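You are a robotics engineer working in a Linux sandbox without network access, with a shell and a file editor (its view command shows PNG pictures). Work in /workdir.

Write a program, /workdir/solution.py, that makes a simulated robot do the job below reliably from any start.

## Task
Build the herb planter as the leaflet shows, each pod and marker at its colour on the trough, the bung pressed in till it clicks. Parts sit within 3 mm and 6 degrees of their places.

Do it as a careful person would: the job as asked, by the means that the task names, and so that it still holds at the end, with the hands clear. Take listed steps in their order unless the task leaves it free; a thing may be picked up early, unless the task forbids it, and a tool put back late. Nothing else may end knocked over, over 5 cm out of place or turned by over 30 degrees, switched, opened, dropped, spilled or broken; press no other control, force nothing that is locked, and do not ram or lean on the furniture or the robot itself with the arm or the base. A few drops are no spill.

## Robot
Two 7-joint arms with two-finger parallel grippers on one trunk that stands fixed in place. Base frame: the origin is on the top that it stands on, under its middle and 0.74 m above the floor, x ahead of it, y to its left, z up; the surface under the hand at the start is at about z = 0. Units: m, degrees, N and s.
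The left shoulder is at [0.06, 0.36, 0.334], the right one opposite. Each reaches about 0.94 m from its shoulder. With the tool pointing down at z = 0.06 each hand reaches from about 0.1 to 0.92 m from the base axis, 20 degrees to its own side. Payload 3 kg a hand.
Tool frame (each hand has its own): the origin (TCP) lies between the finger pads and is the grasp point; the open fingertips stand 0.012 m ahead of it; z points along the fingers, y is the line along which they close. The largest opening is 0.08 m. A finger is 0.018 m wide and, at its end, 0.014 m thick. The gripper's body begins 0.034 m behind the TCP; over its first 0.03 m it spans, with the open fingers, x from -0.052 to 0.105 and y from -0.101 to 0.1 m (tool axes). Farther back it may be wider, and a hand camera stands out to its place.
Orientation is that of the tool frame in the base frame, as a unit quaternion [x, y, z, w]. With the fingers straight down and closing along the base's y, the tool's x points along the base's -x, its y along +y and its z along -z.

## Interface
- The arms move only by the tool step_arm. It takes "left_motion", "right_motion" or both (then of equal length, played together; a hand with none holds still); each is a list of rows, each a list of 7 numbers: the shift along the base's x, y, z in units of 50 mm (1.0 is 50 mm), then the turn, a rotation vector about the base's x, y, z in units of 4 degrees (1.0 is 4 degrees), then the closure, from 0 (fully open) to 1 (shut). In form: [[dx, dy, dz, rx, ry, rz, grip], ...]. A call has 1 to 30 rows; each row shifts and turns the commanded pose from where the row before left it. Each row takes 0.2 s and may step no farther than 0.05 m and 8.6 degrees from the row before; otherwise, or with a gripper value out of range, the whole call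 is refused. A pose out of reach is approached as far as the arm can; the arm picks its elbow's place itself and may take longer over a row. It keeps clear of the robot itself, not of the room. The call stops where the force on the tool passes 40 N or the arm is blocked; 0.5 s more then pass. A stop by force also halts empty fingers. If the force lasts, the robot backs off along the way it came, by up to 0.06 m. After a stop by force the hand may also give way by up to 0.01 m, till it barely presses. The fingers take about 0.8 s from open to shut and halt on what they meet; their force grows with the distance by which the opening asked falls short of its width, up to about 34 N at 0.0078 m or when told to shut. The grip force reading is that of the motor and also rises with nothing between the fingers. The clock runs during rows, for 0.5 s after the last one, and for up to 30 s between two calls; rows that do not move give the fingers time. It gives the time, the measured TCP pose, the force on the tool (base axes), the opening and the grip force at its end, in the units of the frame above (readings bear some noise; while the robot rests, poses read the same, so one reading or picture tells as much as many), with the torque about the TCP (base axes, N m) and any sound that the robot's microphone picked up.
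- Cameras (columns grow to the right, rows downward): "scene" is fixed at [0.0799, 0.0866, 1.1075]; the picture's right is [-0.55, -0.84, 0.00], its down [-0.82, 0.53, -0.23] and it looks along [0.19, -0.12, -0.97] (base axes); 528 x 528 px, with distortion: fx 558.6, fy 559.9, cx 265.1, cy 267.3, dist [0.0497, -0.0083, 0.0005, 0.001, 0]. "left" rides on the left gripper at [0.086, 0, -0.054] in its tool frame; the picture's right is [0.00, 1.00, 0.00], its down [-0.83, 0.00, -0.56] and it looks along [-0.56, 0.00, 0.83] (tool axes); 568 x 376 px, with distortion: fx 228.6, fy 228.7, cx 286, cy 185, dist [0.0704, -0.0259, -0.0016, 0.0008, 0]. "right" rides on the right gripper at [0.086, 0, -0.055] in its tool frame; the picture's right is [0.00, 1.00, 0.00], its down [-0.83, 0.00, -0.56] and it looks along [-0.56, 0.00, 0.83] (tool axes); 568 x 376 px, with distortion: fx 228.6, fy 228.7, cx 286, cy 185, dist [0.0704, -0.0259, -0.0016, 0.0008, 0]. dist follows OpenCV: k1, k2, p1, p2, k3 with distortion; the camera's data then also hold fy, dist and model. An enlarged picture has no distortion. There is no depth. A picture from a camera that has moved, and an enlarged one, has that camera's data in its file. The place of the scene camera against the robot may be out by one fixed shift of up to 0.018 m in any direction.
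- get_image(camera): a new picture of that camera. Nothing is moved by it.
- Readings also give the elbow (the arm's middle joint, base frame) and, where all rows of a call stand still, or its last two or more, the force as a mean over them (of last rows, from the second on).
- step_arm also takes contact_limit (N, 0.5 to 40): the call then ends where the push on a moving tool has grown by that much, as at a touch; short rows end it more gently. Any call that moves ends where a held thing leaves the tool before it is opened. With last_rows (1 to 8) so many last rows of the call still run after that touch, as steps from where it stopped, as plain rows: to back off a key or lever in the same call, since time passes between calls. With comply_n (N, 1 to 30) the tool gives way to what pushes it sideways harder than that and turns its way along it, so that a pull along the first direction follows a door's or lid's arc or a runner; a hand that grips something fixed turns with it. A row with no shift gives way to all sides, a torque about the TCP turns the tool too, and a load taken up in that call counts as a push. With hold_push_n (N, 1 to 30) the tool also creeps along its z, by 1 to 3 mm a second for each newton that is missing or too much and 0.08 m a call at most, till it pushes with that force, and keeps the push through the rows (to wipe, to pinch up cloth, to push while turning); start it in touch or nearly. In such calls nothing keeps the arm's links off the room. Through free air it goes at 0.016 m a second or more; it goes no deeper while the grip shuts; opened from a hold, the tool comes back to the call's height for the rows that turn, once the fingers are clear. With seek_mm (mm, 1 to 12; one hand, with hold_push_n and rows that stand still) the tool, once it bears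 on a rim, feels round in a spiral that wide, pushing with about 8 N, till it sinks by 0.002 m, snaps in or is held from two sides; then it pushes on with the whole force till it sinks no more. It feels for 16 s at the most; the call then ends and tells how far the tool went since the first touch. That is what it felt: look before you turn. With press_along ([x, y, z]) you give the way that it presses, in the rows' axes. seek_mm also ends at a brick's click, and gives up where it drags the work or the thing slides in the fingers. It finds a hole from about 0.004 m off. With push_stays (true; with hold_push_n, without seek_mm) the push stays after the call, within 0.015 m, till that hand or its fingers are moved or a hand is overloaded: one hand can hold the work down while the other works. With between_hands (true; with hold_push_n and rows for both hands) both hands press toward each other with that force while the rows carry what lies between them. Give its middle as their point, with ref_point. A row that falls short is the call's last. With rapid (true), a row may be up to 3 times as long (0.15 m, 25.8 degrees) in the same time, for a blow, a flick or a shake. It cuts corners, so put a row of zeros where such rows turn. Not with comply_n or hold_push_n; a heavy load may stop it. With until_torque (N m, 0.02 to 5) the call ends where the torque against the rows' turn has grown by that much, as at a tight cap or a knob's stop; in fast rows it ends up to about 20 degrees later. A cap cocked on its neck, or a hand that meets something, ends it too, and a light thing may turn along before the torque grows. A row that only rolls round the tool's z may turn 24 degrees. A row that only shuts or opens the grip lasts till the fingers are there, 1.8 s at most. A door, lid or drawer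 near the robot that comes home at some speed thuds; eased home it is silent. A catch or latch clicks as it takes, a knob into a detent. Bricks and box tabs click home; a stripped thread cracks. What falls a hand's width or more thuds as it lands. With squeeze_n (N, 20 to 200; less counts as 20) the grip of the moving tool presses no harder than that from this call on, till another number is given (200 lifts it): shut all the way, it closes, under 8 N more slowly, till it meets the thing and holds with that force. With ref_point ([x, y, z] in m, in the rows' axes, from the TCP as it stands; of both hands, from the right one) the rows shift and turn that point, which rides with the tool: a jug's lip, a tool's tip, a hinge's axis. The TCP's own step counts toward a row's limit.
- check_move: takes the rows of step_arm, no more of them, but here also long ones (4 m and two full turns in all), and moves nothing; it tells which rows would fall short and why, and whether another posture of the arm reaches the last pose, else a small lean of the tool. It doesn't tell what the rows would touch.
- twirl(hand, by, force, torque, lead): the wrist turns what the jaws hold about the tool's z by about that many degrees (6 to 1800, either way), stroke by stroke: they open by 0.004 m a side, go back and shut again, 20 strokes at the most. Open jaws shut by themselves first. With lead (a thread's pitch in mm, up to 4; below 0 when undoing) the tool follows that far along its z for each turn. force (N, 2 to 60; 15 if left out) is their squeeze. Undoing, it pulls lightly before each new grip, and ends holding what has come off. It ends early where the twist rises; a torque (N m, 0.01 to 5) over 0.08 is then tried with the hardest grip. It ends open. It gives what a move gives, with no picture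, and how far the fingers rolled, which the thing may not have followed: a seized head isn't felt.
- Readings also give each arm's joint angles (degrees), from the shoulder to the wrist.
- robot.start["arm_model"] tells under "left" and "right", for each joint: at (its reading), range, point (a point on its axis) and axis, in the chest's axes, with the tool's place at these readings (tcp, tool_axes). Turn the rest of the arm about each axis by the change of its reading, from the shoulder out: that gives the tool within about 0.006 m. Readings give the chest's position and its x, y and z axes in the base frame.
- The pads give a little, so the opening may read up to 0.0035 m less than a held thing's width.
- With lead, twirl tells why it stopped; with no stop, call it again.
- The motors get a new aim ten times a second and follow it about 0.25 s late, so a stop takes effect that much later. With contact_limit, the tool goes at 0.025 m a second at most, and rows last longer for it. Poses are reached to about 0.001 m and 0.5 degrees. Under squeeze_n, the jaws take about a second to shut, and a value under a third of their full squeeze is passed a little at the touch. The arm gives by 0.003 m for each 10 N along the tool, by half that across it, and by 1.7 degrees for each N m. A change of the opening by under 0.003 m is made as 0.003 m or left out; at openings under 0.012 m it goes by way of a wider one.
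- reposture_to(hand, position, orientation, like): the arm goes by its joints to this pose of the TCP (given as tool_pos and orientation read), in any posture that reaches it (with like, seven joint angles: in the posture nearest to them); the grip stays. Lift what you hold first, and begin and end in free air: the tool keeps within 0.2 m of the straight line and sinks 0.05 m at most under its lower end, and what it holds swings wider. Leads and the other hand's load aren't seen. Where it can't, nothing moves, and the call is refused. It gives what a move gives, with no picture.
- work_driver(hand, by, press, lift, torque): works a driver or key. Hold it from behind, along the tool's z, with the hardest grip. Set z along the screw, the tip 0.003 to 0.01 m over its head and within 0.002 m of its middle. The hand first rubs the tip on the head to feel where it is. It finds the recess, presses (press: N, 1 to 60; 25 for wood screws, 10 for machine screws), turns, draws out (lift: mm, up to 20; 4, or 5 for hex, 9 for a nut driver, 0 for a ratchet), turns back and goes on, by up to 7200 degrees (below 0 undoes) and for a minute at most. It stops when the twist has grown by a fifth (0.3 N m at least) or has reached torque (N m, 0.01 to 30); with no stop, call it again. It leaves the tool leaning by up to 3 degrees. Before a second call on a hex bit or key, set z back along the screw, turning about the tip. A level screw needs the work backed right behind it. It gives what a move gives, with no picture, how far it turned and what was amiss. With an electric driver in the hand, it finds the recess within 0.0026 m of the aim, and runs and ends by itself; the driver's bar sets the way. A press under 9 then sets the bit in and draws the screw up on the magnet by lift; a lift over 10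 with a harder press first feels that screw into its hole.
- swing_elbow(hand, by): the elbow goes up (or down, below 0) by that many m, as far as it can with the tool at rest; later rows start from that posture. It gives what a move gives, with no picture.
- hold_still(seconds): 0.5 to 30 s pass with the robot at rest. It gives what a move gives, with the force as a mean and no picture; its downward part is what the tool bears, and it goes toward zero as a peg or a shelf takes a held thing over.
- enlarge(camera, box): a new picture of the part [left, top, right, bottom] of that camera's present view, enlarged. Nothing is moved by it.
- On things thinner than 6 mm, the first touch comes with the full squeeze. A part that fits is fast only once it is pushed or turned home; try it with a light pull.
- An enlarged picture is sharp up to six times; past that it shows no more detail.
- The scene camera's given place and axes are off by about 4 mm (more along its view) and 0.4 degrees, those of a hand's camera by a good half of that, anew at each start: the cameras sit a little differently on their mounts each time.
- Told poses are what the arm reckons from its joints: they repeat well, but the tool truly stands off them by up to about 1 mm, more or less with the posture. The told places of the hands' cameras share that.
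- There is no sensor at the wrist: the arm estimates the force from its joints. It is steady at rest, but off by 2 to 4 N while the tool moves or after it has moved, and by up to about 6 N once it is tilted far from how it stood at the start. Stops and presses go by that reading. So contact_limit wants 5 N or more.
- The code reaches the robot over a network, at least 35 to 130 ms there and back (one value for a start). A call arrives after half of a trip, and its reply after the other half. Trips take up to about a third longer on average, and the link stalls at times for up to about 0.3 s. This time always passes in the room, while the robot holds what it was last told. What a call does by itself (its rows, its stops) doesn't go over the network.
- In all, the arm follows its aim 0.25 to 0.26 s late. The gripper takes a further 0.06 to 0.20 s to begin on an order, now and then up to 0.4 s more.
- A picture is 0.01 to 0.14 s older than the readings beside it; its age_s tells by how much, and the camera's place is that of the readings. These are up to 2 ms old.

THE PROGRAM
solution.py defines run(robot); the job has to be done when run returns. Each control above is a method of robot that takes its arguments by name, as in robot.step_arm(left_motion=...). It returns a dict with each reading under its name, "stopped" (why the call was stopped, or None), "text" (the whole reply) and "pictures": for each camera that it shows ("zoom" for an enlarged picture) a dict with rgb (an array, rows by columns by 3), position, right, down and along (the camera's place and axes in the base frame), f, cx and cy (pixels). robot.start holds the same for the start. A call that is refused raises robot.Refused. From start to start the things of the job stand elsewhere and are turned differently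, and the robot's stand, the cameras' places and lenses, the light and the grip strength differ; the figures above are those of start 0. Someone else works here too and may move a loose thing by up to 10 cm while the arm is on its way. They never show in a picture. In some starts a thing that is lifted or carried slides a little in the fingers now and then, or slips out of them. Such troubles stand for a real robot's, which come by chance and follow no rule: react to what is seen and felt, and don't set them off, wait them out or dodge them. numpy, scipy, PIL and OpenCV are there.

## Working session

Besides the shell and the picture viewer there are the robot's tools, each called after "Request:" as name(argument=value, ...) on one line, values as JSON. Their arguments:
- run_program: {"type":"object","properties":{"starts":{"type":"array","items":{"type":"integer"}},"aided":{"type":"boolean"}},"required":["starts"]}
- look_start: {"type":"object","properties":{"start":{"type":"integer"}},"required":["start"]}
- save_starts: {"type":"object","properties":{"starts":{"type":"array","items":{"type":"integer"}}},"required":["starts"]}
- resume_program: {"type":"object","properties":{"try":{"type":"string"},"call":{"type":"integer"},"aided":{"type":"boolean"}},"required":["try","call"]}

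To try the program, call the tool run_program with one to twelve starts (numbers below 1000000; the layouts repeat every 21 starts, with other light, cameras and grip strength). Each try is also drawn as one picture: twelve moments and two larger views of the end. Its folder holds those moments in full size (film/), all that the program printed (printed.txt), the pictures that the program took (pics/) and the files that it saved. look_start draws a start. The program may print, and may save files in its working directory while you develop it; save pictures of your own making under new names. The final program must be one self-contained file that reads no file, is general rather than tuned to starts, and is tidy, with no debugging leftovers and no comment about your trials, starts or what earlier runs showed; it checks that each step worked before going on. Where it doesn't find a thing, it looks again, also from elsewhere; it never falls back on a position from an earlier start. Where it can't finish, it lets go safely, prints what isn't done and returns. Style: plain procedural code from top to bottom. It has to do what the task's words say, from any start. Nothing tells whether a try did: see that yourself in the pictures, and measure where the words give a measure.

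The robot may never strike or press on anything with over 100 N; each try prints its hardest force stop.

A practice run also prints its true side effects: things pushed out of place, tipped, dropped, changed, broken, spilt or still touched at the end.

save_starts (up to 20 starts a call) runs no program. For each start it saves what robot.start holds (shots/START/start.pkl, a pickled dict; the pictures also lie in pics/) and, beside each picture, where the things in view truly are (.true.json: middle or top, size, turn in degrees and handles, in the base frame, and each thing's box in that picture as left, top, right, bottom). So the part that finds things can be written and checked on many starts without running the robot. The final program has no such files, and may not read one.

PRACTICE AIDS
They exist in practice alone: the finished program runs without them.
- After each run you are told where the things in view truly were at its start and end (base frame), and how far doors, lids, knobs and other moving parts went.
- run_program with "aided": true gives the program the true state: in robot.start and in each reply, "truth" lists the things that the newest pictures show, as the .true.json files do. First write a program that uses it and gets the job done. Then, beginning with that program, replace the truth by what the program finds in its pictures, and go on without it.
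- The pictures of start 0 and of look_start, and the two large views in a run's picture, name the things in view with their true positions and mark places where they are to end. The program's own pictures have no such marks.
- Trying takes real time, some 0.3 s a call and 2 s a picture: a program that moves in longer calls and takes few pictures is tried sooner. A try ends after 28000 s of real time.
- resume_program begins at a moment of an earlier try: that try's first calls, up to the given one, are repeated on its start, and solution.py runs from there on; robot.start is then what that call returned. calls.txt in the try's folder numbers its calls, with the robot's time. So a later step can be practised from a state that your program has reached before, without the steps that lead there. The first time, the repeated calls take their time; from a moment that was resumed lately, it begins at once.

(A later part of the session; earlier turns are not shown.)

Request:
run_program(starts=[100,101,102,103,104,105,106,107,108,109,110,111])

```text
start 100: the program ran to its end; ended at 936 s after 495 calls; force stops 0; side effects: none; picture: runs/036_start100/film.png
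truly, at the start (base frame, m): herb planter trough middle [0.349, -0.144, 0.041], turned -94.0 degrees; pot plate middle [0.235, -0.137, 0.018], turned -94.0 degrees; pot basket middle [0.258, -0.358, 0.038], turned -78.0 degrees; seedling dome middle [0.21, -0.521, 0.037], turned -3.0 degrees; basil pod middle [0.346, 0.081, 0.042], turned -94.0 degrees; basil marker middle [0.315, 0.148, 0.034], turned -94.0 degrees; pot basket middle [0.333, -0.379, 0.038], turned -94.0 degrees; seedling dome middle [0.327, -0.474, 0.037], turned -94.0 degrees; thyme pod middle [0.464, 0.084, 0.042], turned 93.0 degrees; thyme marker middle [0.37, 0.145, 0.034], turned -94.0 degrees; pot basket middle [0.455, -0.405, 0.038], turned 170.0 degrees; seedling dome middle [0.44, -0.557, 0.033], turned -14.0 degrees; chives pod middle [0.219, 0.097, 0.042], turned 29.0 degrees; chives marker middle [0.26, 0.152, 0.034], turned -94.0 degrees; gauge tube middle [0.279, 0.216, 0.052], turned -94.0 degrees; level float middle [0.344, 0.212, 0.06], turned -94.0 degrees
truly, at the end (base frame, m): herb planter trough middle [0.349, -0.144, 0.041], turned -94.0 degrees; pot plate middle [0.357, -0.145, 0.074], turned -94.0 degrees; pot basket middle [0.357, -0.145, 0.063], turned -33.0 degrees; seedling dome middle [0.352, -0.211, 0.108], turned 78.0 degrees; basil pod middle [0.36, -0.079, 0.071], turned -89.0 degrees; basil marker middle [0.314, -0.076, 0.079], turned -94.0 degrees; pot basket middle [0.352, -0.211, 0.063], turned -99.0 degrees; seedling dome middle [0.357, -0.145, 0.108], turned -24.0 degrees; thyme pod middle [0.357, -0.144, 0.071], turned 54.0 degrees; thyme marker middle [0.31, -0.142, 0.079], turned -93.0 degrees; pot basket middle [0.361, -0.079, 0.063], turned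 -165.0 degrees; seedling dome middle [0.361, -0.079, 0.108], turned 60.0 degrees; chives pod middle [0.353, -0.211, 0.071], turned 39.0 degrees; chives marker middle [0.306, -0.208, 0.079], turned -93.0 degrees; gauge tube middle [0.312, -0.263, 0.06], turned 115.0 degrees; level float middle [0.311, -0.263, 0.068], turned 146.0 degrees
The planter is built.

start 101: the program ran to its end; ended at 1011 s after 529 calls; force stops 0; side effects: none; picture: runs/036_start101/film.png
truly, at the start (base frame, m): herb planter trough middle [0.358, -0.148, 0.041], turned -91.0 degrees; pot plate middle [0.244, -0.146, 0.018], turned -91.0 degrees; pot basket middle [0.259, -0.381, 0.038], turned -91.0 degrees; seedling dome middle [0.256, -0.51, 0.037], turned 43.0 degrees; basil pod middle [0.389, 0.048, 0.042], turned -10.0 degrees; basil marker middle [0.311, 0.143, 0.034], turned -91.0 degrees; pot basket middle [0.351, -0.383, 0.038], turned -91.0 degrees; seedling dome middle [0.349, -0.478, 0.037], turned -91.0 degrees; thyme pod middle [0.453, 0.069, 0.042], turned 147.0 degrees; thyme marker middle [0.366, 0.141, 0.034], turned -91.0 degrees; pot basket middle [0.443, -0.385, 0.038], turned -91.0 degrees; seedling dome middle [0.512, -0.472, 0.035], turned -25.0 degrees; chives pod middle [0.27, 0.079, 0.042], turned -91.0 degrees; chives marker middle [0.256, 0.144, 0.034], turned -91.0 degrees; gauge tube middle [0.272, 0.209, 0.052], turned -91.0 degrees; level float middle [0.337, 0.207, 0.06], turned -91.0 degrees
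truly, at the end (base frame, m): herb planter trough middle [0.357, -0.148, 0.041], turned -91.0 degrees; pot plate middle [0.365, -0.148, 0.074], turned -91.0 degrees; pot basket middle [0.364, -0.214, 0.063], turned -45.0 degrees; seedling dome middle [0.364, -0.214, 0.108], turned -95.0 degrees; basil pod middle [0.367, -0.082, 0.071], turned -12.0 degrees; basil marker middle [0.32, -0.081, 0.079], turned -91.0 degrees; pot basket middle [0.365, -0.148, 0.063], turned -32.0 degrees; seedling dome middle [0.365, -0.148, 0.108], turned -32.0 degrees; thyme pod middle [0.366, -0.147, 0.071], turned 125.0 degrees; thyme marker middle [0.319, -0.147, 0.079], turned -91.0 degrees; pot basket middle [0.367, -0.082, 0.063], turned -60.0 degrees; seedling dome middle [0.367, -0.082, 0.108], turned 50.0 degrees; chives pod middle [0.365, -0.214, 0.071], turned -90.0 degrees; chives marker middle [0.317, -0.213, 0.079], turned -91.0 degrees; gauge tube middle [0.325, -0.268, 0.06], turned 36.0 degrees; level float middle [0.324, -0.268, 0.068], turned -43.0 degrees
Setback: the dome has turned in the fingers.
The planter is built.

start 102: the program ran to its end; ended at 1029 s after 505 calls; force stops 0; side effects: none; picture: runs/036_start102/film.png
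truly, at the start (base frame, m): herb planter trough middle [0.288, -0.087, 0.041], turned -88.0 degrees; pot plate middle [0.174, -0.09, 0.018], turned -88.0 degrees; pot basket middle [0.196, -0.314, 0.038], turned -35.0 degrees; seedling dome middle [0.169, -0.438, 0.037], turned 62.0 degrees; basil pod middle [0.264, 0.137, 0.042], turned -88.0 degrees; basil marker middle [0.227, 0.201, 0.034], turned -88.0 degrees; pot basket middle [0.294, -0.322, 0.038], turned -88.0 degrees; seedling dome middle [0.313, -0.445, 0.037], turned -91.0 degrees; thyme pod middle [0.421, 0.184, 0.042], turned -63.0 degrees; thyme marker middle [0.282, 0.203, 0.034], turned -88.0 degrees; pot basket middle [0.386, -0.319, 0.038], turned -88.0 degrees; seedling dome middle [0.401, -0.462, 0.037], turned -7.0 degrees; chives pod middle [0.189, 0.135, 0.042], turned -88.0 degrees; chives marker middle [0.172, 0.2, 0.034], turned -88.0 degrees; gauge tube middle [0.185, 0.265, 0.052], turned -88.0 degrees; level float middle [0.25, 0.267, 0.06], turned -88.0 degrees
truly, at the end (base frame, m): herb planter trough middle [0.288, -0.087, 0.041], turned -88.0 degrees; pot plate middle [0.296, -0.087, 0.074], turned -88.0 degrees; pot basket middle [0.298, -0.153, 0.063], turned 2.0 degrees; seedling dome middle [0.297, -0.153, 0.108], turned 76.0 degrees; basil pod middle [0.294, -0.021, 0.071], turned -109.0 degrees; basil marker middle [0.247, -0.022, 0.079], turned -88.0 degrees; pot basket middle [0.296, -0.087, 0.063], turned -120.0 degrees; seedling dome middle [0.296, -0.087, 0.108], turned -34.0 degrees; thyme pod middle [0.296, -0.086, 0.071], turned -68.0 degrees; thyme marker middle [0.249, -0.088, 0.079], turned -88.0 degrees; pot basket middle [0.294, -0.021, 0.063], turned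 -36.0 degrees; seedling dome middle [0.295, -0.02, 0.108], turned 87.0 degrees; chives pod middle [0.299, -0.153, 0.071], turned -83.0 degrees; chives marker middle [0.251, -0.154, 0.079], turned 91.0 degrees; gauge tube middle [0.262, -0.209, 0.06], turned -52.0 degrees; level float middle [0.262, -0.209, 0.068], turned 114.0 degrees
The planter is built.

start 103: the program ran to its end; ended at 958 s after 507 calls; force stops 0; side effects: none; picture: runs/036_start103/film.png
truly, at the start (base frame, m): herb planter trough middle [0.357, -0.135, 0.041], turned -88.0 degrees; pot plate middle [0.217, -0.12, 0.018], turned -67.0 degrees; pot basket middle [0.225, -0.384, 0.038], turned -89.0 degrees; seedling dome middle [0.233, -0.501, 0.037], turned 160.0 degrees; basil pod middle [0.331, 0.089, 0.042], turned -88.0 degrees; basil marker middle [0.294, 0.153, 0.034], turned -88.0 degrees; pot basket middle [0.364, -0.37, 0.038], turned -88.0 degrees; seedling dome middle [0.353, -0.538, 0.034], turned -14.0 degrees; thyme pod middle [0.441, 0.081, 0.042], turned 154.0 degrees; thyme marker middle [0.349, 0.155, 0.034], turned -88.0 degrees; pot basket middle [0.436, -0.343, 0.038], turned 3.0 degrees; seedling dome middle [0.459, -0.462, 0.037], turned -88.0 degrees; chives pod middle [0.217, 0.027, 0.042], turned -2.0 degrees; chives marker middle [0.239, 0.151, 0.034], turned -88.0 degrees; gauge tube middle [0.252, 0.216, 0.052], turned -88.0 degrees; level float middle [0.317, 0.219, 0.06], turned -88.0 degrees
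truly, at the end (base frame, m): herb planter trough middle [0.356, -0.135, 0.041], turned -88.0 degrees; pot plate middle [0.364, -0.135, 0.074], turned -88.0 degrees; pot basket middle [0.366, -0.201, 0.063], turned -23.0 degrees; seedling dome middle [0.367, -0.201, 0.108], turned -112.0 degrees; basil pod middle [0.362, -0.069, 0.071], turned -98.0 degrees; basil marker middle [0.315, -0.071, 0.079], turned -88.0 degrees; pot basket middle [0.364, -0.135, 0.063], turned -45.0 degrees; seedling dome middle [0.364, -0.134, 0.108], turned 106.0 degrees; thyme pod middle [0.364, -0.134, 0.071], turned 149.0 degrees; thyme marker middle [0.317, -0.137, 0.079], turned -88.0 degrees; pot basket middle [0.362, -0.069, 0.063], turned 24.0 degrees; seedling dome middle [0.362, -0.069, 0.108], turned -12.0 degrees; chives pod middle [0.367, -0.201, 0.071], turned 3.0 degrees; chives marker middle [0.319, -0.203, 0.079], turned -88.0 degrees; gauge tube middle [0.331, -0.257, 0.06], turned 41.0 degrees; level float middle [0.33, -0.258, 0.068], turned -49.0 degrees
Setback: the dome is not where it was.
The planter is built.

start 104: the program ran to its end; ended at 956 s after 511 calls; force stops 0; side effects: none; picture: runs/036_start104/film.png
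truly, at the start (base frame, m): herb planter trough middle [0.36, -0.114, 0.041], turned -91.0 degrees; pot plate middle [0.203, -0.105, 0.017], turned -46.0 degrees; pot basket middle [0.228, -0.336, 0.038], turned 164.0 degrees; seedling dome middle [0.254, -0.516, 0.034], turned -22.0 degrees; basil pod middle [0.344, 0.111, 0.042], turned -91.0 degrees; basil marker middle [0.31, 0.176, 0.034], turned -91.0 degrees; pot basket middle [0.37, -0.333, 0.038], turned 37.0 degrees; seedling dome middle [0.36, -0.424, 0.037], turned 91.0 degrees; thyme pod middle [0.457, 0.092, 0.042], turned 156.0 degrees; thyme marker middle [0.365, 0.176, 0.034], turned -91.0 degrees; pot basket middle [0.474, -0.364, 0.038], turned -87.0 degrees; seedling dome middle [0.458, -0.481, 0.037], turned 25.0 degrees; chives pod middle [0.245, 0.051, 0.042], turned -158.0 degrees; chives marker middle [0.255, 0.177, 0.034], turned -91.0 degrees; gauge tube middle [0.27, 0.242, 0.052], turned -91.0 degrees; level float middle [0.335, 0.241, 0.06], turned -91.0 degrees
truly, at the end (base frame, m): herb planter trough middle [0.36, -0.115, 0.041], turned -91.0 degrees; pot plate middle [0.368, -0.115, 0.074], turned -91.0 degrees; pot basket middle [0.367, -0.181, 0.063], turned -166.0 degrees; seedling dome middle [0.367, -0.181, 0.108], turned 92.0 degrees; basil pod middle [0.369, -0.048, 0.071], turned -110.0 degrees; basil marker middle [0.322, -0.048, 0.079], turned -90.0 degrees; pot basket middle [0.368, -0.115, 0.063], turned 140.0 degrees; seedling dome middle [0.368, -0.114, 0.108], turned 164.0 degrees; thyme pod middle [0.368, -0.114, 0.071], turned 162.0 degrees; thyme marker middle [0.321, -0.114, 0.079], turned -90.0 degrees; pot basket middle [0.369, -0.049, 0.063], turned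 -71.0 degrees; seedling dome middle [0.369, -0.048, 0.108], turned 69.0 degrees; chives pod middle [0.367, -0.18, 0.071], turned 147.0 degrees; chives marker middle [0.32, -0.18, 0.079], turned -90.0 degrees; gauge tube middle [0.329, -0.235, 0.06], turned 112.0 degrees; level float middle [0.329, -0.235, 0.068], turned -87.0 degrees
Setback: the purple marker stuck 3 mm short of its seat.
The planter is built.

start 105: the program ran to its end; ended at 959 s after 508 calls; force stops 0; side effects: none; picture: runs/036_start105/film.png
truly, at the start (base frame, m): herb planter trough middle [0.348, -0.083, 0.041], turned -87.0 degrees; pot plate middle [0.204, -0.101, 0.018], turned 79.0 degrees; pot basket middle [0.291, -0.34, 0.038], turned -77.0 degrees; seedling dome middle [0.258, -0.475, 0.037], turned 178.0 degrees; basil pod middle [0.319, 0.141, 0.042], turned -87.0 degrees; basil marker middle [0.28, 0.204, 0.034], turned -87.0 degrees; pot basket middle [0.221, -0.335, 0.038], turned 93.0 degrees; seedling dome middle [0.358, -0.452, 0.037], turned -9.0 degrees; thyme pod middle [0.46, 0.18, 0.042], turned -155.0 degrees; thyme marker middle [0.335, 0.207, 0.034], turned -87.0 degrees; pot basket middle [0.37, -0.299, 0.038], turned 141.0 degrees; seedling dome middle [0.489, -0.418, 0.037], turned -102.0 degrees; chives pod middle [0.254, 0.062, 0.042], turned -102.0 degrees; chives marker middle [0.225, 0.201, 0.034], turned -87.0 degrees; gauge tube middle [0.237, 0.267, 0.052], turned -87.0 degrees; level float middle [0.302, 0.27, 0.06], turned -87.0 degrees
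truly, at the end (base frame, m): herb planter trough middle [0.348, -0.083, 0.041], turned -87.0 degrees; pot plate middle [0.356, -0.083, 0.074], turned 93.0 degrees; pot basket middle [0.356, -0.082, 0.063], turned -109.0 degrees; seedling dome middle [0.36, -0.148, 0.108], turned -109.0 degrees; basil pod middle [0.352, -0.017, 0.071], turned -121.0 degrees; basil marker middle [0.305, -0.019, 0.079], turned -86.0 degrees; pot basket middle [0.36, -0.149, 0.063], turned 133.0 degrees; seedling dome middle [0.356, -0.081, 0.108], turned 75.0 degrees; thyme pod middle [0.356, -0.082, 0.071], turned 165.0 degrees; thyme marker middle [0.309, -0.085, 0.079], turned -87.0 degrees; pot basket middle [0.353, -0.017, 0.063], turned 138.0 degrees; seedling dome middle [0.353, -0.017, 0.108], turned -23.0 degrees; chives pod middle [0.359, -0.148, 0.071], turned -137.0 degrees; chives marker middle [0.312, -0.15, 0.079], turned -87.0 degrees; gauge tube middle [0.324, -0.205, 0.06], turned -34.0 degrees; level float middle [0.325, -0.205, 0.068], turned -93.0 degrees
Setback: the post has slipped out of the fingers.
The planter is built.

start 106: the program ran to its end; ended at 946 s after 488 calls; force stops 0; side effects: none; picture: runs/036_start106/film.png
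truly, at the start (base frame, m): herb planter trough middle [0.364, -0.108, 0.041], turned -88.0 degrees; pot plate middle [0.25, -0.111, 0.018], turned -88.0 degrees; pot basket middle [0.278, -0.346, 0.038], turned -88.0 degrees; seedling dome middle [0.242, -0.441, 0.037], turned 42.0 degrees; basil pod middle [0.368, 0.099, 0.042], turned -30.0 degrees; basil marker middle [0.301, 0.18, 0.034], turned -88.0 degrees; pot basket middle [0.459, -0.417, 0.038], turned -15.0 degrees; seedling dome middle [0.378, -0.509, 0.034], turned 9.0 degrees; thyme pod middle [0.473, 0.15, 0.042], turned -86.0 degrees; thyme marker middle [0.356, 0.182, 0.034], turned -88.0 degrees; pot basket middle [0.45, -0.322, 0.038], turned -15.0 degrees; seedling dome middle [0.471, -0.506, 0.034], turned 17.0 degrees; chives pod middle [0.228, 0.051, 0.042], turned 66.0 degrees; chives marker middle [0.246, 0.179, 0.034], turned -88.0 degrees; gauge tube middle [0.259, 0.244, 0.052], turned -88.0 degrees; level float middle [0.324, 0.246, 0.06], turned -88.0 degrees
truly, at the end (base frame, m): herb planter trough middle [0.364, -0.108, 0.041], turned -88.0 degrees; pot plate middle [0.372, -0.108, 0.074], turned -88.0 degrees; pot basket middle [0.374, -0.174, 0.063], turned -44.0 degrees; seedling dome middle [0.374, -0.174, 0.108], turned 106.0 degrees; basil pod middle [0.37, -0.042, 0.071], turned -57.0 degrees; basil marker middle [0.322, -0.043, 0.079], turned -88.0 degrees; pot basket middle [0.369, -0.042, 0.063], turned 89.0 degrees; seedling dome middle [0.372, -0.107, 0.108], turned 51.0 degrees; thyme pod middle [0.372, -0.108, 0.071], turned -177.0 degrees; thyme marker middle [0.324, -0.109, 0.079], turned -88.0 degrees; pot basket middle [0.372, -0.108, 0.063], turned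 0.0 degrees; seedling dome middle [0.369, -0.041, 0.108], turned 60.0 degrees; chives pod middle [0.374, -0.173, 0.071], turned 44.0 degrees; chives marker middle [0.327, -0.175, 0.079], turned -88.0 degrees; gauge tube middle [0.338, -0.229, 0.06], turned 93.0 degrees; level float middle [0.338, -0.229, 0.068], turned 64.0 degrees
The planter is built.

start 107: the program ran to its end; ended at 966 s after 492 calls; force stops 0; side effects: none; picture: runs/036_start107/film.png
truly, at the start (base frame, m): herb planter trough middle [0.362, -0.133, 0.041], turned -91.0 degrees; pot plate middle [0.258, -0.112, 0.018], turned -96.0 degrees; pot basket middle [0.264, -0.366, 0.038], turned -91.0 degrees; seedling dome middle [0.265, -0.494, 0.037], turned 121.0 degrees; basil pod middle [0.35, 0.092, 0.042], turned -91.0 degrees; basil marker middle [0.316, 0.158, 0.034], turned -91.0 degrees; pot basket middle [0.356, -0.368, 0.038], turned -91.0 degrees; seedling dome middle [0.354, -0.463, 0.037], turned -91.0 degrees; thyme pod middle [0.456, 0.076, 0.042], turned -26.0 degrees; thyme marker middle [0.371, 0.157, 0.034], turned -91.0 degrees; pot basket middle [0.485, -0.365, 0.038], turned 149.0 degrees; seedling dome middle [0.447, -0.54, 0.033], turned 36.0 degrees; chives pod middle [0.223, 0.087, 0.042], turned 69.0 degrees; chives marker middle [0.261, 0.159, 0.034], turned -91.0 degrees; gauge tube middle [0.278, 0.224, 0.052], turned -91.0 degrees; level float middle [0.343, 0.223, 0.06], turned -91.0 degrees
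truly, at the end (base frame, m): herb planter trough middle [0.363, -0.131, 0.041], turned -91.0 degrees; pot plate middle [0.371, -0.131, 0.074], turned -92.0 degrees; pot basket middle [0.369, -0.197, 0.063], turned -40.0 degrees; seedling dome middle [0.37, -0.196, 0.108], turned 165.0 degrees; basil pod middle [0.373, -0.065, 0.071], turned -80.0 degrees; basil marker middle [0.326, -0.064, 0.079], turned -91.0 degrees; pot basket middle [0.371, -0.131, 0.063], turned -44.0 degrees; seedling dome middle [0.371, -0.131, 0.108], turned -15.0 degrees; thyme pod middle [0.371, -0.131, 0.071], turned -49.0 degrees; thyme marker middle [0.324, -0.13, 0.079], turned -91.0 degrees; pot basket middle [0.373, -0.065, 0.063], turned -163.0 degrees; seedling dome middle [0.373, -0.064, 0.108], turned 156.0 degrees; chives pod middle [0.369, -0.196, 0.071], turned -8.0 degrees; chives marker middle [0.322, -0.196, 0.079], turned -91.0 degrees; gauge tube middle [0.33, -0.251, 0.06], turned 44.0 degrees; level float middle [0.331, -0.251, 0.068], turned 156.0 degrees
Setback: the left hand was held up on its way down.
The planter is built.

start 108: the program ran to its end; ended at 1046 s after 526 calls; force stops 0; side effects: none; picture: runs/036_start108/film.png
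truly, at the start (base frame, m): herb planter trough middle [0.362, 0.001, 0.041], turned -89.0 degrees; pot plate middle [0.248, -0.002, 0.018], turned -89.0 degrees; pot basket middle [0.248, -0.241, 0.038], turned 85.0 degrees; seedling dome middle [0.24, -0.349, 0.037], turned -83.0 degrees; basil pod middle [0.338, 0.225, 0.042], turned -89.0 degrees; basil marker middle [0.302, 0.289, 0.034], turned -89.0 degrees; pot basket middle [0.351, -0.211, 0.038], turned -97.0 degrees; seedling dome middle [0.368, -0.329, 0.037], turned -89.0 degrees; thyme pod middle [0.482, 0.238, 0.042], turned -60.0 degrees; thyme marker middle [0.357, 0.291, 0.034], turned -89.0 degrees; pot basket middle [0.438, -0.255, 0.038], turned 8.0 degrees; seedling dome middle [0.521, -0.367, 0.034], turned -23.0 degrees; chives pod middle [0.213, 0.228, 0.042], turned -39.0 degrees; chives marker middle [0.247, 0.288, 0.034], turned -89.0 degrees; gauge tube middle [0.26, 0.353, 0.052], turned -89.0 degrees; level float middle [0.325, 0.355, 0.06], turned -89.0 degrees
truly, at the end (base frame, m): herb planter trough middle [0.362, 0.0, 0.041], turned -89.0 degrees; pot plate middle [0.371, 0.0, 0.074], turned -89.0 degrees; pot basket middle [0.372, -0.066, 0.063], turned 106.0 degrees; seedling dome middle [0.371, -0.065, 0.108], turned -61.0 degrees; basil pod middle [0.369, 0.067, 0.071], turned -102.0 degrees; basil marker middle [0.322, 0.066, 0.079], turned -89.0 degrees; pot basket middle [0.371, 0.001, 0.063], turned -72.0 degrees; seedling dome middle [0.37, 0.001, 0.108], turned -15.0 degrees; thyme pod middle [0.37, 0.001, 0.071], turned -93.0 degrees; thyme marker middle [0.323, 0.0, 0.079], turned -89.0 degrees; pot basket middle [0.369, 0.067, 0.063], turned 67.0 degrees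; seedling dome middle [0.369, 0.067, 0.108], turned 61.0 degrees; chives pod middle [0.371, -0.065, 0.071], turned -107.0 degrees; chives marker middle [0.325, -0.066, 0.079], turned -89.0 degrees; gauge tube middle [0.335, -0.121, 0.06], turned -104.0 degrees; level float middle [0.335, -0.122, 0.068], turned 115.0 degrees
Setback: the purple pod is not where it was.
Setback: the bung has to be taken another way.
The planter is built.

start 109: the program ran to its end; ended at 1162 s after 562 calls; force stops 0; side effects: none; picture: runs/036_start109/film.png
truly, at the start (base frame, m): herb planter trough middle [0.308, -0.08, 0.041], turned -90.0 degrees; pot plate middle [0.194, -0.08, 0.018], turned -90.0 degrees; pot basket middle [0.22, -0.325, 0.038], turned -173.0 degrees; seedling dome middle [0.161, -0.44, 0.037], turned 2.0 degrees; basil pod middle [0.29, 0.145, 0.042], turned -90.0 degrees; basil marker middle [0.255, 0.21, 0.034], turned -90.0 degrees; pot basket middle [0.307, -0.315, 0.038], turned -90.0 degrees; seedling dome middle [0.269, -0.481, 0.034], turned -12.0 degrees; thyme pod middle [0.441, 0.188, 0.042], turned 0.0 degrees; thyme marker middle [0.31, 0.21, 0.034], turned -90.0 degrees; pot basket middle [0.383, -0.302, 0.038], turned -65.0 degrees; seedling dome middle [0.446, -0.415, 0.037], turned 79.0 degrees; chives pod middle [0.197, 0.086, 0.042], turned 35.0 degrees; chives marker middle [0.2, 0.21, 0.034], turned -90.0 degrees; gauge tube middle [0.215, 0.275, 0.052], turned -90.0 degrees; level float middle [0.28, 0.275, 0.06], turned -90.0 degrees
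truly, at the end (base frame, m): herb planter trough middle [0.306, -0.078, 0.041], turned -91.0 degrees; pot plate middle [0.315, -0.079, 0.074], turned -91.0 degrees; pot basket middle [0.314, -0.145, 0.063], turned -144.0 degrees; seedling dome middle [0.314, -0.146, 0.108], turned 59.0 degrees; basil pod middle [0.316, -0.013, 0.071], turned -74.0 degrees; basil marker middle [0.268, -0.012, 0.079], turned -91.0 degrees; pot basket middle [0.315, -0.078, 0.063], turned -120.0 degrees; seedling dome middle [0.315, -0.078, 0.108], turned 120.0 degrees; thyme pod middle [0.314, -0.078, 0.071], turned -37.0 degrees; thyme marker middle [0.267, -0.078, 0.079], turned -91.0 degrees; pot basket middle [0.315, -0.012, 0.063], turned -95.0 degrees; seedling dome middle [0.316, -0.012, 0.108], turned 147.0 degrees; chives pod middle [0.314, -0.145, 0.071], turned -80.0 degrees; chives marker middle [0.266, -0.144, 0.079], turned -90.0 degrees; gauge tube middle [0.275, -0.199, 0.06], turned -39.0 degrees; level float middle [0.274, -0.199, 0.068], turned 79.0 degrees
Setback: the right hand was held up on its way down.
Setback: the left hand was held up on its way down.
Setback: the bung is not where it was.
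The planter is built.

start 110: the program ran to its end; ended at 1033 s after 540 calls; force stops 1, the hardest at 220 N; side effects: none; picture: runs/036_start110/film.png
truly, at the start (base frame, m): herb planter trough middle [0.353, -0.109, 0.041], turned -87.0 degrees; pot plate middle [0.216, -0.12, 0.018], turned -110.0 degrees; pot basket middle [0.313, -0.334, 0.038], turned -165.0 degrees; seedling dome middle [0.219, -0.514, 0.032], turned -12.0 degrees; basil pod middle [0.323, 0.115, 0.042], turned -87.0 degrees; basil marker middle [0.285, 0.178, 0.034], turned -87.0 degrees; pot basket middle [0.272, -0.423, 0.038], turned -75.0 degrees; seedling dome middle [0.377, -0.486, 0.037], turned 52.0 degrees; thyme pod middle [0.398, 0.119, 0.042], turned -87.0 degrees; thyme marker middle [0.34, 0.181, 0.034], turned -87.0 degrees; pot basket middle [0.468, -0.322, 0.038], turned 89.0 degrees; seedling dome middle [0.486, -0.422, 0.037], turned 34.0 degrees; chives pod middle [0.226, 0.081, 0.042], turned -70.0 degrees; chives marker middle [0.23, 0.176, 0.034], turned -87.0 degrees; gauge tube middle [0.242, 0.241, 0.052], turned -87.0 degrees; level float middle [0.307, 0.245, 0.06], turned -87.0 degrees
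truly, at the end (base frame, m): herb planter trough middle [0.353, -0.106, 0.041], turned -88.0 degrees; pot plate middle [0.361, -0.106, 0.074], turned -88.0 degrees; pot basket middle [0.361, -0.106, 0.063], turned -117.0 degrees; seedling dome middle [0.364, -0.173, 0.108], turned 61.0 degrees; basil pod middle [0.358, -0.04, 0.071], turned -119.0 degrees; basil marker middle [0.311, -0.042, 0.079], turned -88.0 degrees; pot basket middle [0.364, -0.172, 0.063], turned -103.0 degrees; seedling dome middle [0.36, -0.106, 0.108], turned 111.0 degrees; thyme pod middle [0.362, -0.106, 0.071], turned -89.0 degrees; thyme marker middle [0.314, -0.108, 0.079], turned -88.0 degrees; pot basket middle [0.358, -0.04, 0.063], turned 105.0 degrees; seedling dome middle [0.358, -0.04, 0.108], turned 113.0 degrees; chives pod middle [0.364, -0.172, 0.071], turned -133.0 degrees; chives marker middle [0.317, -0.174, 0.079], turned -87.0 degrees; gauge tube middle [0.327, -0.228, 0.06], turned 114.0 degrees; level float middle [0.327, -0.228, 0.068], turned -74.0 degrees
Setback: the plate stuck 2 mm short of its seat.
Setback: the dome is not where it was.
The planter is built.

start 111: the program ran to its end; ended at 1132 s after 541 calls; force stops 0; side effects: none; picture: runs/036_start111/film.png
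truly, at the start (base frame, m): herb planter trough middle [0.289, -0.176, 0.041], turned -87.0 degrees; pot plate middle [0.157, -0.114, 0.018], turned -88.0 degrees; pot basket middle [0.186, -0.359, 0.038], turned 76.0 degrees; seedling dome middle [0.22, -0.564, 0.037], turned -2.0 degrees; basil pod middle [0.26, 0.048, 0.042], turned -87.0 degrees; basil marker middle [0.222, 0.111, 0.034], turned -87.0 degrees; pot basket middle [0.3, -0.41, 0.038], turned -87.0 degrees; seedling dome middle [0.305, -0.505, 0.037], turned -87.0 degrees; thyme pod middle [0.405, 0.064, 0.042], turned -14.0 degrees; thyme marker middle [0.277, 0.114, 0.034], turned -87.0 degrees; pot basket middle [0.439, -0.386, 0.038], turned -69.0 degrees; seedling dome middle [0.413, -0.538, 0.037], turned -24.0 degrees; chives pod middle [0.185, 0.044, 0.042], turned -87.0 degrees; chives marker middle [0.167, 0.109, 0.034], turned -87.0 degrees; gauge tube middle [0.179, 0.174, 0.052], turned -87.0 degrees; level float middle [0.244, 0.178, 0.06], turned -87.0 degrees
truly, at the end (base frame, m): herb planter trough middle [0.289, -0.176, 0.041], turned -87.0 degrees; pot plate middle [0.297, -0.176, 0.074], turned -87.0 degrees; pot basket middle [0.301, -0.241, 0.063], turned 151.0 degrees; seedling dome middle [0.301, -0.241, 0.108], turned 70.0 degrees; basil pod middle [0.294, -0.109, 0.071], turned -73.0 degrees; basil marker middle [0.247, -0.112, 0.079], turned -87.0 degrees; pot basket middle [0.298, -0.176, 0.063], turned -101.0 degrees; seedling dome middle [0.298, -0.175, 0.108], turned -24.0 degrees; thyme pod middle [0.297, -0.175, 0.071], turned -29.0 degrees; thyme marker middle [0.251, -0.178, 0.079], turned -87.0 degrees; pot basket middle [0.294, -0.11, 0.063], turned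 -3.0 degrees; seedling dome middle [0.294, -0.109, 0.108], turned -21.0 degrees; chives pod middle [0.301, -0.241, 0.071], turned -62.0 degrees; chives marker middle [0.253, -0.243, 0.079], turned 92.0 degrees; gauge tube middle [0.266, -0.298, 0.06], turned 108.0 degrees; level float middle [0.266, -0.298, 0.068], turned 132.0 degrees
Setback: the fingers did not close on the bung.
Setback: the left hand was held up on its way down.
The planter is built.
```

```bash
cd /workdir; ls; ls runs | tail -20; cat runs/036_start110/printed.txt; wc -l runs/036_start110/calls.txt; ls runs/036_start110 runs/036_start110/pics | head -80
```

```text
dev
pics
runs
shots
solution.py
src
start0
035_start60
035_start62
035_start66
035_start67
035_start71
035_start72
035_start80
035_start88
036_start100
036_start101
036_start102
036_start103
036_start104
036_start105
036_start106
036_start107
036_start108
036_start109
036_start110
036_start111
Setback: the plate stuck 2 mm short of its seat.
Setback: the dome is not where it was.
The planter is built.
534 runs/036_start110/calls.txt
runs/036_start110:
calls.txt
film
film.png
pics
printed.txt
solution.py

runs/036_start110/pics:
000_left.json
000_left.png
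000_right.json
000_right.png
000_scene.json
000_scene.png
005_zoom.json
005_zoom.png
006_zoom.json
006_zoom.png
010_zoom.json
010_zoom.png
011_zoom.json
011_zoom.png
015_zoom.json
015_zoom.png
016_zoom.json
016_zoom.png
019_zoom.json
019_zoom.png
020_zoom.json
020_zoom.png
025_zoom.json
025_zoom.png
026_zoom.json
026_zoom.png
030_zoom.json
030_zoom.png
031_zoom.json
031_zoom.png
034_zoom.json
034_zoom.png
035_zoom.json
035_zoom.png
039_zoom.json
039_zoom.png
040_zoom.json
040_zoom.png
048_zoom.json
048_zoom.png
051_zoom.json
051_zoom.png
058_zoom.json
058_zoom.png
059_zoom.json
059_zoom.png
062_zoom.json
062_zoom.png
063_zoom.json
063_zoom.png
065_zoom.json
065_zoom.png
066_zoom.json
066_zoom.png
077_zoom.json
077_zoom.png
078_zoom.json
078_zoom.png
081_zoom.json
081_zoom.png
082_zoom.json
082_zoom.png
084_zoom.json
084_zoom.png
085_zoom.json
085_zoom.png
087_zoom.json
087_zoom.png
088_zoom.json
088_zoom.png
099_zoom.json
```

```bash
cd /workdir; wc -l src/*; cat src/80_handle.py
```

```text
     7 src/00_head.py
   154 src/10_math.py
   131 src/20_parts.py
   103 src/25_scene.py
    81 src/30_kin.py
   138 src/32_clear.py
   171 src/40_move.py
    88 src/50_cam.py
    72 src/55_colour.py
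   229 src/60_fit.py
   270 src/65_find.py
   279 src/70_plan.py
   121 src/75_survey.py
   336 src/80_handle.py
   110 src/90_run.py
  2290 total
# ---------------------------------------------------------------- taking and placing

GENTLE_GRIP, FIRM_GRIP = 20, 200
TOUCH = 7
LIGHT_PUSH = 10
BUNG_PUSHES = (30, 35, 40)
SHUT_TIPS = 12.8
LOW_EYE = TOP + 55


def go_to(hand, joints):
    there = travel(hand, joints)
    play(hand, [np.zeros(6)] * (1 if there else 5))
    if not there:
        raise Setback('the %s arm found no free way' % hand)


def come_down(hand, tool, way, height, leeway=0):
    """Lines the tool up with a pose where it is, then comes down along a way to a height over it, slowly at the end.
    Gives how far above that height it has ended, as after a touch; some leeway may be allowed for that."""
    start = aim_of(hand)
    above = max(height, (start[:3, 3] - tool[:3, 3]) @ way)
    stops = [start] + [shifted(tool, way * level) for level in (above, min(above, max(height, 7)), height)]
    rows = [row for one, two, stride in zip(stops, stops[1:], (5, 4.5, 1.5)) for row in rows_to(one, two, stride)]
    play(hand, rows + [np.zeros(6)], contact_limit=TOUCH + 2)
    miss = (tool_of(hand) - stops[-1])[:3, 3]
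    if np.linalg.norm(miss - way * np.clip(miss @ way, 0, leeway)) > 3.2:
        now['missed'][hand].append(tool)
        raise Setback('the %s hand was held up on its way down' % hand)
    return miss @ way


def rise(hand):
    """Takes a hand, with what it holds, straight up until it is clear of everything; after a stop it starts anew."""
    for _ in range(3):
        scene = scene_for(hand)
        tools = np.array([shifted(tool_of(hand), height * UP) for height in range(0, 260, 10)])
        clear = ball_gap(scene['solids'], tools, scene['balls']) > 19
        top = tools[clear.argmax() if clear.any() else 12]
        slow = shifted(tools[0], UP * min(18, top[2, 3] - tools[0][2, 3]))
        if clear[0] or not play(hand, rows_to(tools[0], slow, 6) + rows_to(slow, top, 15) + [np.zeros(6)]):
            return


def refit(views, part, spreads):
    """Corrects a loose part's pose from close views. One that stood square is taken to stand so still, unless they
    speak against it. If the last view should show the part and does not, it counts as lost."""
    kind, hiders = part['kind'], solids_around(part)
    if fit(views[-1:], kind, part['pose'], [[0.1] * 6], hiders)[2] < 20:
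        return
    score, pose = rated(views, part, part['pose'], spreads)
    if score < SURE:
        other_score, other = best_rest(views, part, pose, (0, MAT_TOP, TOP))
        if other_score > max(SURE, 1.3 * score):
            score, pose = other_score, other
    score, pose = grounded(views, part, score, pose)
    if tilt_of(part['pose']) < 1 < tilt_of(pose):
        square = rated(views, part, part['pose'], [[*spread[:2], 1, 0.2, 0.2, spread[5]] for spread in spreads])
        if square[0] > LIKELY and not outdoes(views, kind, pose, square[1], hiders):
            score, pose = square
    if min(score, fit(views[-1:], kind, pose, [[0.5] * 6], hiders, slack=0.5)[0]) < 0.8 * LIKELY:
        lose(part, 'is not where it was')
    part['pose'] = levelled(kind, pose)


def take(plan):
    """Looks at a part from above, then from nearer, grips it and lifts it."""
    part, hand, hold = plan['part'], plan['hand'], plan['hold']
    kind = part['kind']
    set_jaws(hand, hold['width'] + SPARE_OPENING)
    go_to(hand, plan['joints'])
    pose, way, views = plan['pose'], unit((plan['top'] - plan['tool'])[:3, 3]), []
    for height, spreads in ((24, [[6, 6, 2, 5, 5, 8], [2, 2, 1.5, 4, 4, 3]]), (0, [[1.5, 1.5, 1.5, 3, 3, 2]])):
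        views.append(close_up(hand, box_of(part), 6 + height / 2))
        refit(views, part, spreads)
        pose = spun_like(kind, part['pose'], pose)
        tool = pose @ hold['tool']
        balls = np.vstack([PALM_BALLS, finger_balls(opening_of(hand))])
        if np.linalg.norm((tool - plan['tool'])[:3, 3]) > 12 or ball_gap(solids_around(part), tool, balls) < -1.5:
            raise Setback('the %s has to be taken another way' % kind)
        if come_down(hand, tool, way, height, hold['leeway']) > 0.8 and not height:
            play(hand, [np.append(0.8 * way, np.zeros(3)), np.zeros(6)])
    for squeeze in (GENTLE_GRIP, FIRM_GRIP) if kind in ('bar', 'post', 'bung') else (GENTLE_GRIP,):
        set_jaws(hand, 0, squeeze_n=squeeze)
    if not -4 < opening_of(hand) - hold['width'] < 2:
        set_jaws(hand, max(opening_of(hand), hold['width']) + SPARE_OPENING)
        now['missed'][hand].append(tool)
        raise Setback('the fingers did not close on the %s' % kind)
    in_hand = inverse(tool_of(hand)) @ pose
    in_hand[1, 3] -= carry(in_hand, hold['tool'][:3, 3])[1]
    part.update({'in hand': in_hand, 'gripped': in_hand, 'hold': hold, 'width': opening_of(hand),
                 'bound for': plan['goal']['step'], 'has stuck': False})
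    now['held'][hand] = part
    rise(hand)


def look_in_hand(hand, views):
    """Measures how the part sits in the fingers: as it was gripped, unless the pictures show that it has slid or,
    beyond that, turned."""
    part, tool = now['held'][hand], tool_of(hand)
    kind, hiders, gripped = part['kind'], things_around(part), tool @ part['gripped']
    close = [0.8, 0.6, 0.8, 0.6, 0.5, 0.6]
    _, pose, _ = fit(views, kind, gripped, [close], hiders, tool, 0.15)
    for spreads in ([[2, 0.6, 3.5, 0.6, 0.5, 0.6], close], [[4, 1, 5, 2, 10, 3], [1.5, 0.6, 1.5, 1, 3, 1]]):
        _, rival, _ = best_of([fit(views, kind, shifted(gripped, -drop * UP), spreads, hiders, tool, 0.15)
                               for drop in (1, 6, 12)])
        if outdoes(views, kind, rival, pose, hiders):
            pose, part['gripped'] = rival, inverse(tool) @ rival
    part.update({'pose': pose, 'in hand': inverse(tool) @ pose})


def track_trough(views, part):
    """Corrects the trough's pose from close views round a part; tells whether they show it."""
    hiders = [solid for other in now['parts'] if other['pose'] is not None
              for solid in placed(other['pose'], solids_of(other['kind']))]
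    pivot = frame([*part['pose'][:2, 3], TOP], now['trough'][:3, :3])
    spreads = [[3, 3, 1, 0.1, 0.1, 1], [0.7, 0.7, 0.7, 0.1, 0.1, 0.3]]
    score, pose, seen = fit(views, 'trough', now['trough'], spreads, hiders, pivot, 0.15)
    if score > LIKELY and seen > 12:
        set_trough(pose)
        return True
    return False


def look_at_trough(hand, views):
    """Gives how the trough's pose has changed, by some views or else by a wider one. If it has gone from its place,
    it is sought anew."""
    before, part = now['trough'], now['held'][hand]
    if not (track_trough(views, part) or track_trough([close_up(hand, carry(before, corners_of('trough')))], part)):
        regain_trough(hand)
        raise Setback('the trough was not where it had been')
    return now['trough'] @ inverse(before)


def peer_from(hand, offset):
    """Measures the trough from a little way off, where it shows better, and comes back; gives how it has changed."""
    row = np.append(offset, np.zeros(3)) / 4
    play(hand, [row] * 4 + [np.zeros(6)] * 2)
    change = look_at_trough(hand, [])
    play(hand, [-row] * 4 + [np.zeros(6)] * 2)
    return change


def eye_height(hand):
    return (tool_of(hand) @ MOUNT[hand])[2, 3]


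def line_up(hand, pose, step):
    """Looks at the held part and its seat, comes down to just over the rim, and looks again until the part stands
    square over it. Gives the part's pose at the seat as it is seen from there. The bar hides its seat, and a camera
    that is nearly level with the trough's top cannot tell where a seat is, so these look from elsewhere first."""
    part = now['held'][hand]
    kind, planned = part['kind'], part['in hand']
    depth = depth_of(kind) if step else 0
    if step and kind == 'bar':
        pose = peer_from(hand, -55 * now['trough'][:3, 1]) @ pose
    elif step and eye_height(hand) < LOW_EYE + 3:
        pose = peer_from(hand, (LOW_EYE + 45 - eye_height(hand)) * UP) @ pose
    for look in range(4):
        views = [close_up(hand, box_of(part))]
        seat_shows = step and kind != 'bar' and eye_height(hand) > LOW_EYE
        if seat_shows:
            mouth = [(x, y, depth + z) for x in (-30, 30) for y in (-30, 30) for z in (0, 20)]
            views.append(close_up(hand, carry(pose, mouth)))
        look_in_hand(hand, views)
        if seat_shows:
            pose = look_at_trough(hand, views) @ pose
        if np.linalg.norm(turn_between(planned, part['in hand'])) > 6:
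            raise Setback('the %s has turned in the fingers' % kind)
        pose = spun_like(kind, pose, part['pose'])
        askew = np.linalg.norm(turn_between(part['pose'], pose))
        if look and askew < 0.3 + 0.15 * look and np.linalg.norm((pose - part['pose'])[:2, 3]) < 2:
            break
        come_down(hand, pose @ inverse(part['in hand']), UP, depth + 5)
    return pose


def sink(hand, place):
    """Takes the TCP over a place, then down to it until it touches, slowly at both ends; gives how far short it is."""
    start = aim_of(hand)
    over = frame([*place[:2], start[2, 3]], start[:3, :3])
    way = max(0, start[2, 3] - place[2] + 1.5)
    stops = [shifted(over, -UP * depth) for depth in (0, min(9, way), max(min(9, way), way - 6), way)]
    rows = rows_to(start, over, 2)
    for upper, lower, stride in zip(stops, stops[1:], (1, 3.5, 1)):
        rows += rows_to(upper, lower, stride)
    play(hand, rows + [np.zeros(6)], contact_limit=TOUCH)
    return tool_of(hand)[2, 3] - place[2]


def insert(hand, place, short):
    """Lowers the held part into its seat. Where it catches, it is pushed a little, and on the rim it feels round.
    One that stops well inside for a second time may have slid in the fingers, and is left for a look to judge."""
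    part = now['held'][hand]
    kind, depth = part['kind'], depth_of(part['kind'])
    usual = (short + 1.5, short + max(2, depth / 7))
    wanted, allowed = {'plate': (0.6, 0.6), 'bung': (depth - 2, depth - 2)}.get(kind, usual)
    if part['has stuck']:
        allowed = max(allowed, 0.4 * depth)
    left = sink(hand, place)
    if left > wanted:
        play(hand, [np.zeros(6)] * 6, hold_push_n=LIGHT_PUSH, press_along=[0, 0, -1])
        left = sink(hand, np.append(aim_of(hand)[:2, 3], place[2]))
    if left > allowed:
        play(hand, [np.zeros(6)] * 3, hold_push_n=LIGHT_PUSH, seek_mm=3, press_along=[0, 0, -1])
        left = sink(hand, np.append(aim_of(hand)[:2, 3], place[2]))
    if left > allowed:
        part['has stuck'] = True
        raise Setback('the %s stuck %.0f mm short of its seat' % (kind, left))


def let_go(hand):
    part = now['held'][hand]
    set_jaws(hand, part['width'] + SPARE_OPENING)
    now['held'][hand] = None
    rise(hand)
    part['pose'] = levelled(part['kind'], settled(part))


def put(hand, goal):
    """Carries the held part over its goal, lines it up, lowers it until it sits, and lets go."""
    part, step = now['held'][hand], goal['step']
    kind = part['kind']
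    holds = [{'tool': inverse(part['in hand']), 'width': part['width']}]
    if np.abs(carry(part['hold']['tool'] @ part['in hand'], corners_of(kind)) - corners_of(kind)).max() < 3:
        holds.append(part['hold'])
    stances = (stance(hand, part, ways_to_put(part, hold, goal), joints_of(hand)) for hold in holds)
    chosen = next(filter(None, stances), None)
    if chosen is None:
        raise Setback('the %s cannot be put there as it is held' % kind)
    go_to(hand, chosen['joints'])
    short = chosen['pose'][2, 3] - seat_pose(step)[2, 3] if step else 0
    pose = line_up(hand, shifted(chosen['pose'], -short * UP), step)
    place = pose[:3, 3] - tool_of(hand)[:3, :3] @ part['in hand'][:3, 3]
    now['heard'], part['bound for'] = '', step
    if step:
        insert(hand, place, short)
    else:
        sink(hand, place)
    let_go(hand)
    part['shifts'] += 1
    if step:
        part.update(pose=levelled(kind, pose), seat=None if step['spare'] else step, checked=False)


def carry_to_spot(hand):
    """Takes the held part over a free spot, turning it only about the vertical."""
    part = now['held'][hand]
    middle = box_of(part).mean(0)
    tools = [frame([*spot[:2], middle[2]], rot(2, yaw)) @ shifted(tool_of(hand), -middle)
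             for spot in free_spots(part, 5) for yaw in range(0, 360, 30)]
    joints = best_posture(hand, tools) if tools else None
    if joints is not None:
        go_to(hand, joints)


def set_down(hand):
    """Frees a hand of its part on a free spot: in one of the ways that it can rest, or failing that as it is held."""
    part = now['held'][hand]
    for tilt in sorted(RESTS[family(part['kind'])], key=lambda rest: abs(rest - tilt_of(part['pose']))):
        for goal in resting_goals(part, tilt) if now['held'][hand] else []:
            if now['held'][hand]:
                attempt(put, hand, goal)
    if now['held'][hand]:
        attempt(carry_to_spot, hand)
    if now['held'][hand]:
        part['bound for'] = None
        sink(hand, tool_of(hand)[:3, 3] - UP * (box_of(part)[:, 2].min() + 5))
        let_go(hand)
        lose(part, 'has been set down as it was held')


def attempt(action, *arguments):
    """Gives an action's result, or None after a setback, from which the hands back off."""
    try:
        return action(*arguments)
    except Setback as setback:
        print('Setback: %s.' % setback)
    for hand in HANDS:
        attempt(rise, hand)
    return None


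def has_clicked():
    return 'snap' in now['heard'] or 'click' in now['heard']


def press_home(part, push):
    """Presses the bung with the shut fingertips until it clicks or, unheard, stands no higher than when it is home."""
    head = corners_of('bung')[-1, 2] + SHUT_TIPS
    ways = ways_to_take(part, {'tool': frame([0, 0, head + depth_of('bung') + 2], DOWN), 'width': -SPARE_OPENING})
    stances = {hand: stance(hand, part, ways, joints_of(hand)) for hand in HANDS}
    chosen = cheapest(dict(option, hand=hand) for hand, option in stances.items() if option)
    if chosen is None:
        raise Setback('the bung cannot be reached')
    hand, home = chosen['hand'], np.append(chosen['tool'][:2, 3], SEAT_HEIGHTS['bung'][0] + head)
    set_jaws(hand, 0, squeeze_n=GENTLE_GRIP)
    go_to(hand, chosen['joints'])
    come_down(hand, chosen['tool'], UP, 3)
    sink(hand, home)
    play(hand, [[0, 0, -1, 0, 0, 0]] * 26, contact_limit=push)
    left = tool_of(hand)[2, 3] - home[2]
    rise(hand)
    if not has_clicked() and abs(left) > 1.5:
        raise Setback('the bung has not clicked home')
    return True


def seated_pose(views, part):
    """How well some views show a part that has been put on its seat, and its pose there."""
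    track_trough(views, part)
    kind, hiders = part['kind'], solids_around(part)
    seated = fit(views, kind, part['pose'], [[1.2, 1.2, 1.2, 1.5, 1.5, 1]], hiders)
    spreads = [[4, 4, 5, 7, 7, 2], [1.5, 1.5, 1.5, 2, 2, 1]]
    loose = best_of([fit(views, kind, shifted(part['pose'], height * UP), spreads, hiders) for height in (0, 7, 14)])
    score, pose, seen = loose if outdoes(views, kind, loose[1], seated[1], hiders) else seated
    return score * min(1, seen / 20), pose


def confirm(part):
    """Checks in a picture that a part sits at its seat, and from other sides as well if there is doubt, if it has
    stuck before, or if it is the bar, whose far end does not show from where it was let go."""
    hands = sorted(HANDS, key=lambda hand: np.linalg.norm((tool_of(hand) - part['pose'])[:3, 3]))
    score, pose = seated_pose([close_up(hands[0], box_of(part), 25)], part)
    views, more = [], views_round(part, hands)
    fewest = 2 if part['has stuck'] else 1 if part['kind'] == 'bar' else 0
    for count in range(3):
        if score > SURE and sits_at(part['seat'], pose) and count >= fewest:
            return
        views += islice(more, 1)
        score, pose = seated_pose(views, part)
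    if score < (SURE + LIKELY) / 2:
        lose(part, 'does not show at its seat')
    if not sits_at(part['seat'], pose):
        part.update(pose=levelled(part['kind'], pose), seat=None)
        raise Setback('the %s does not sit right' % part['kind'])
```

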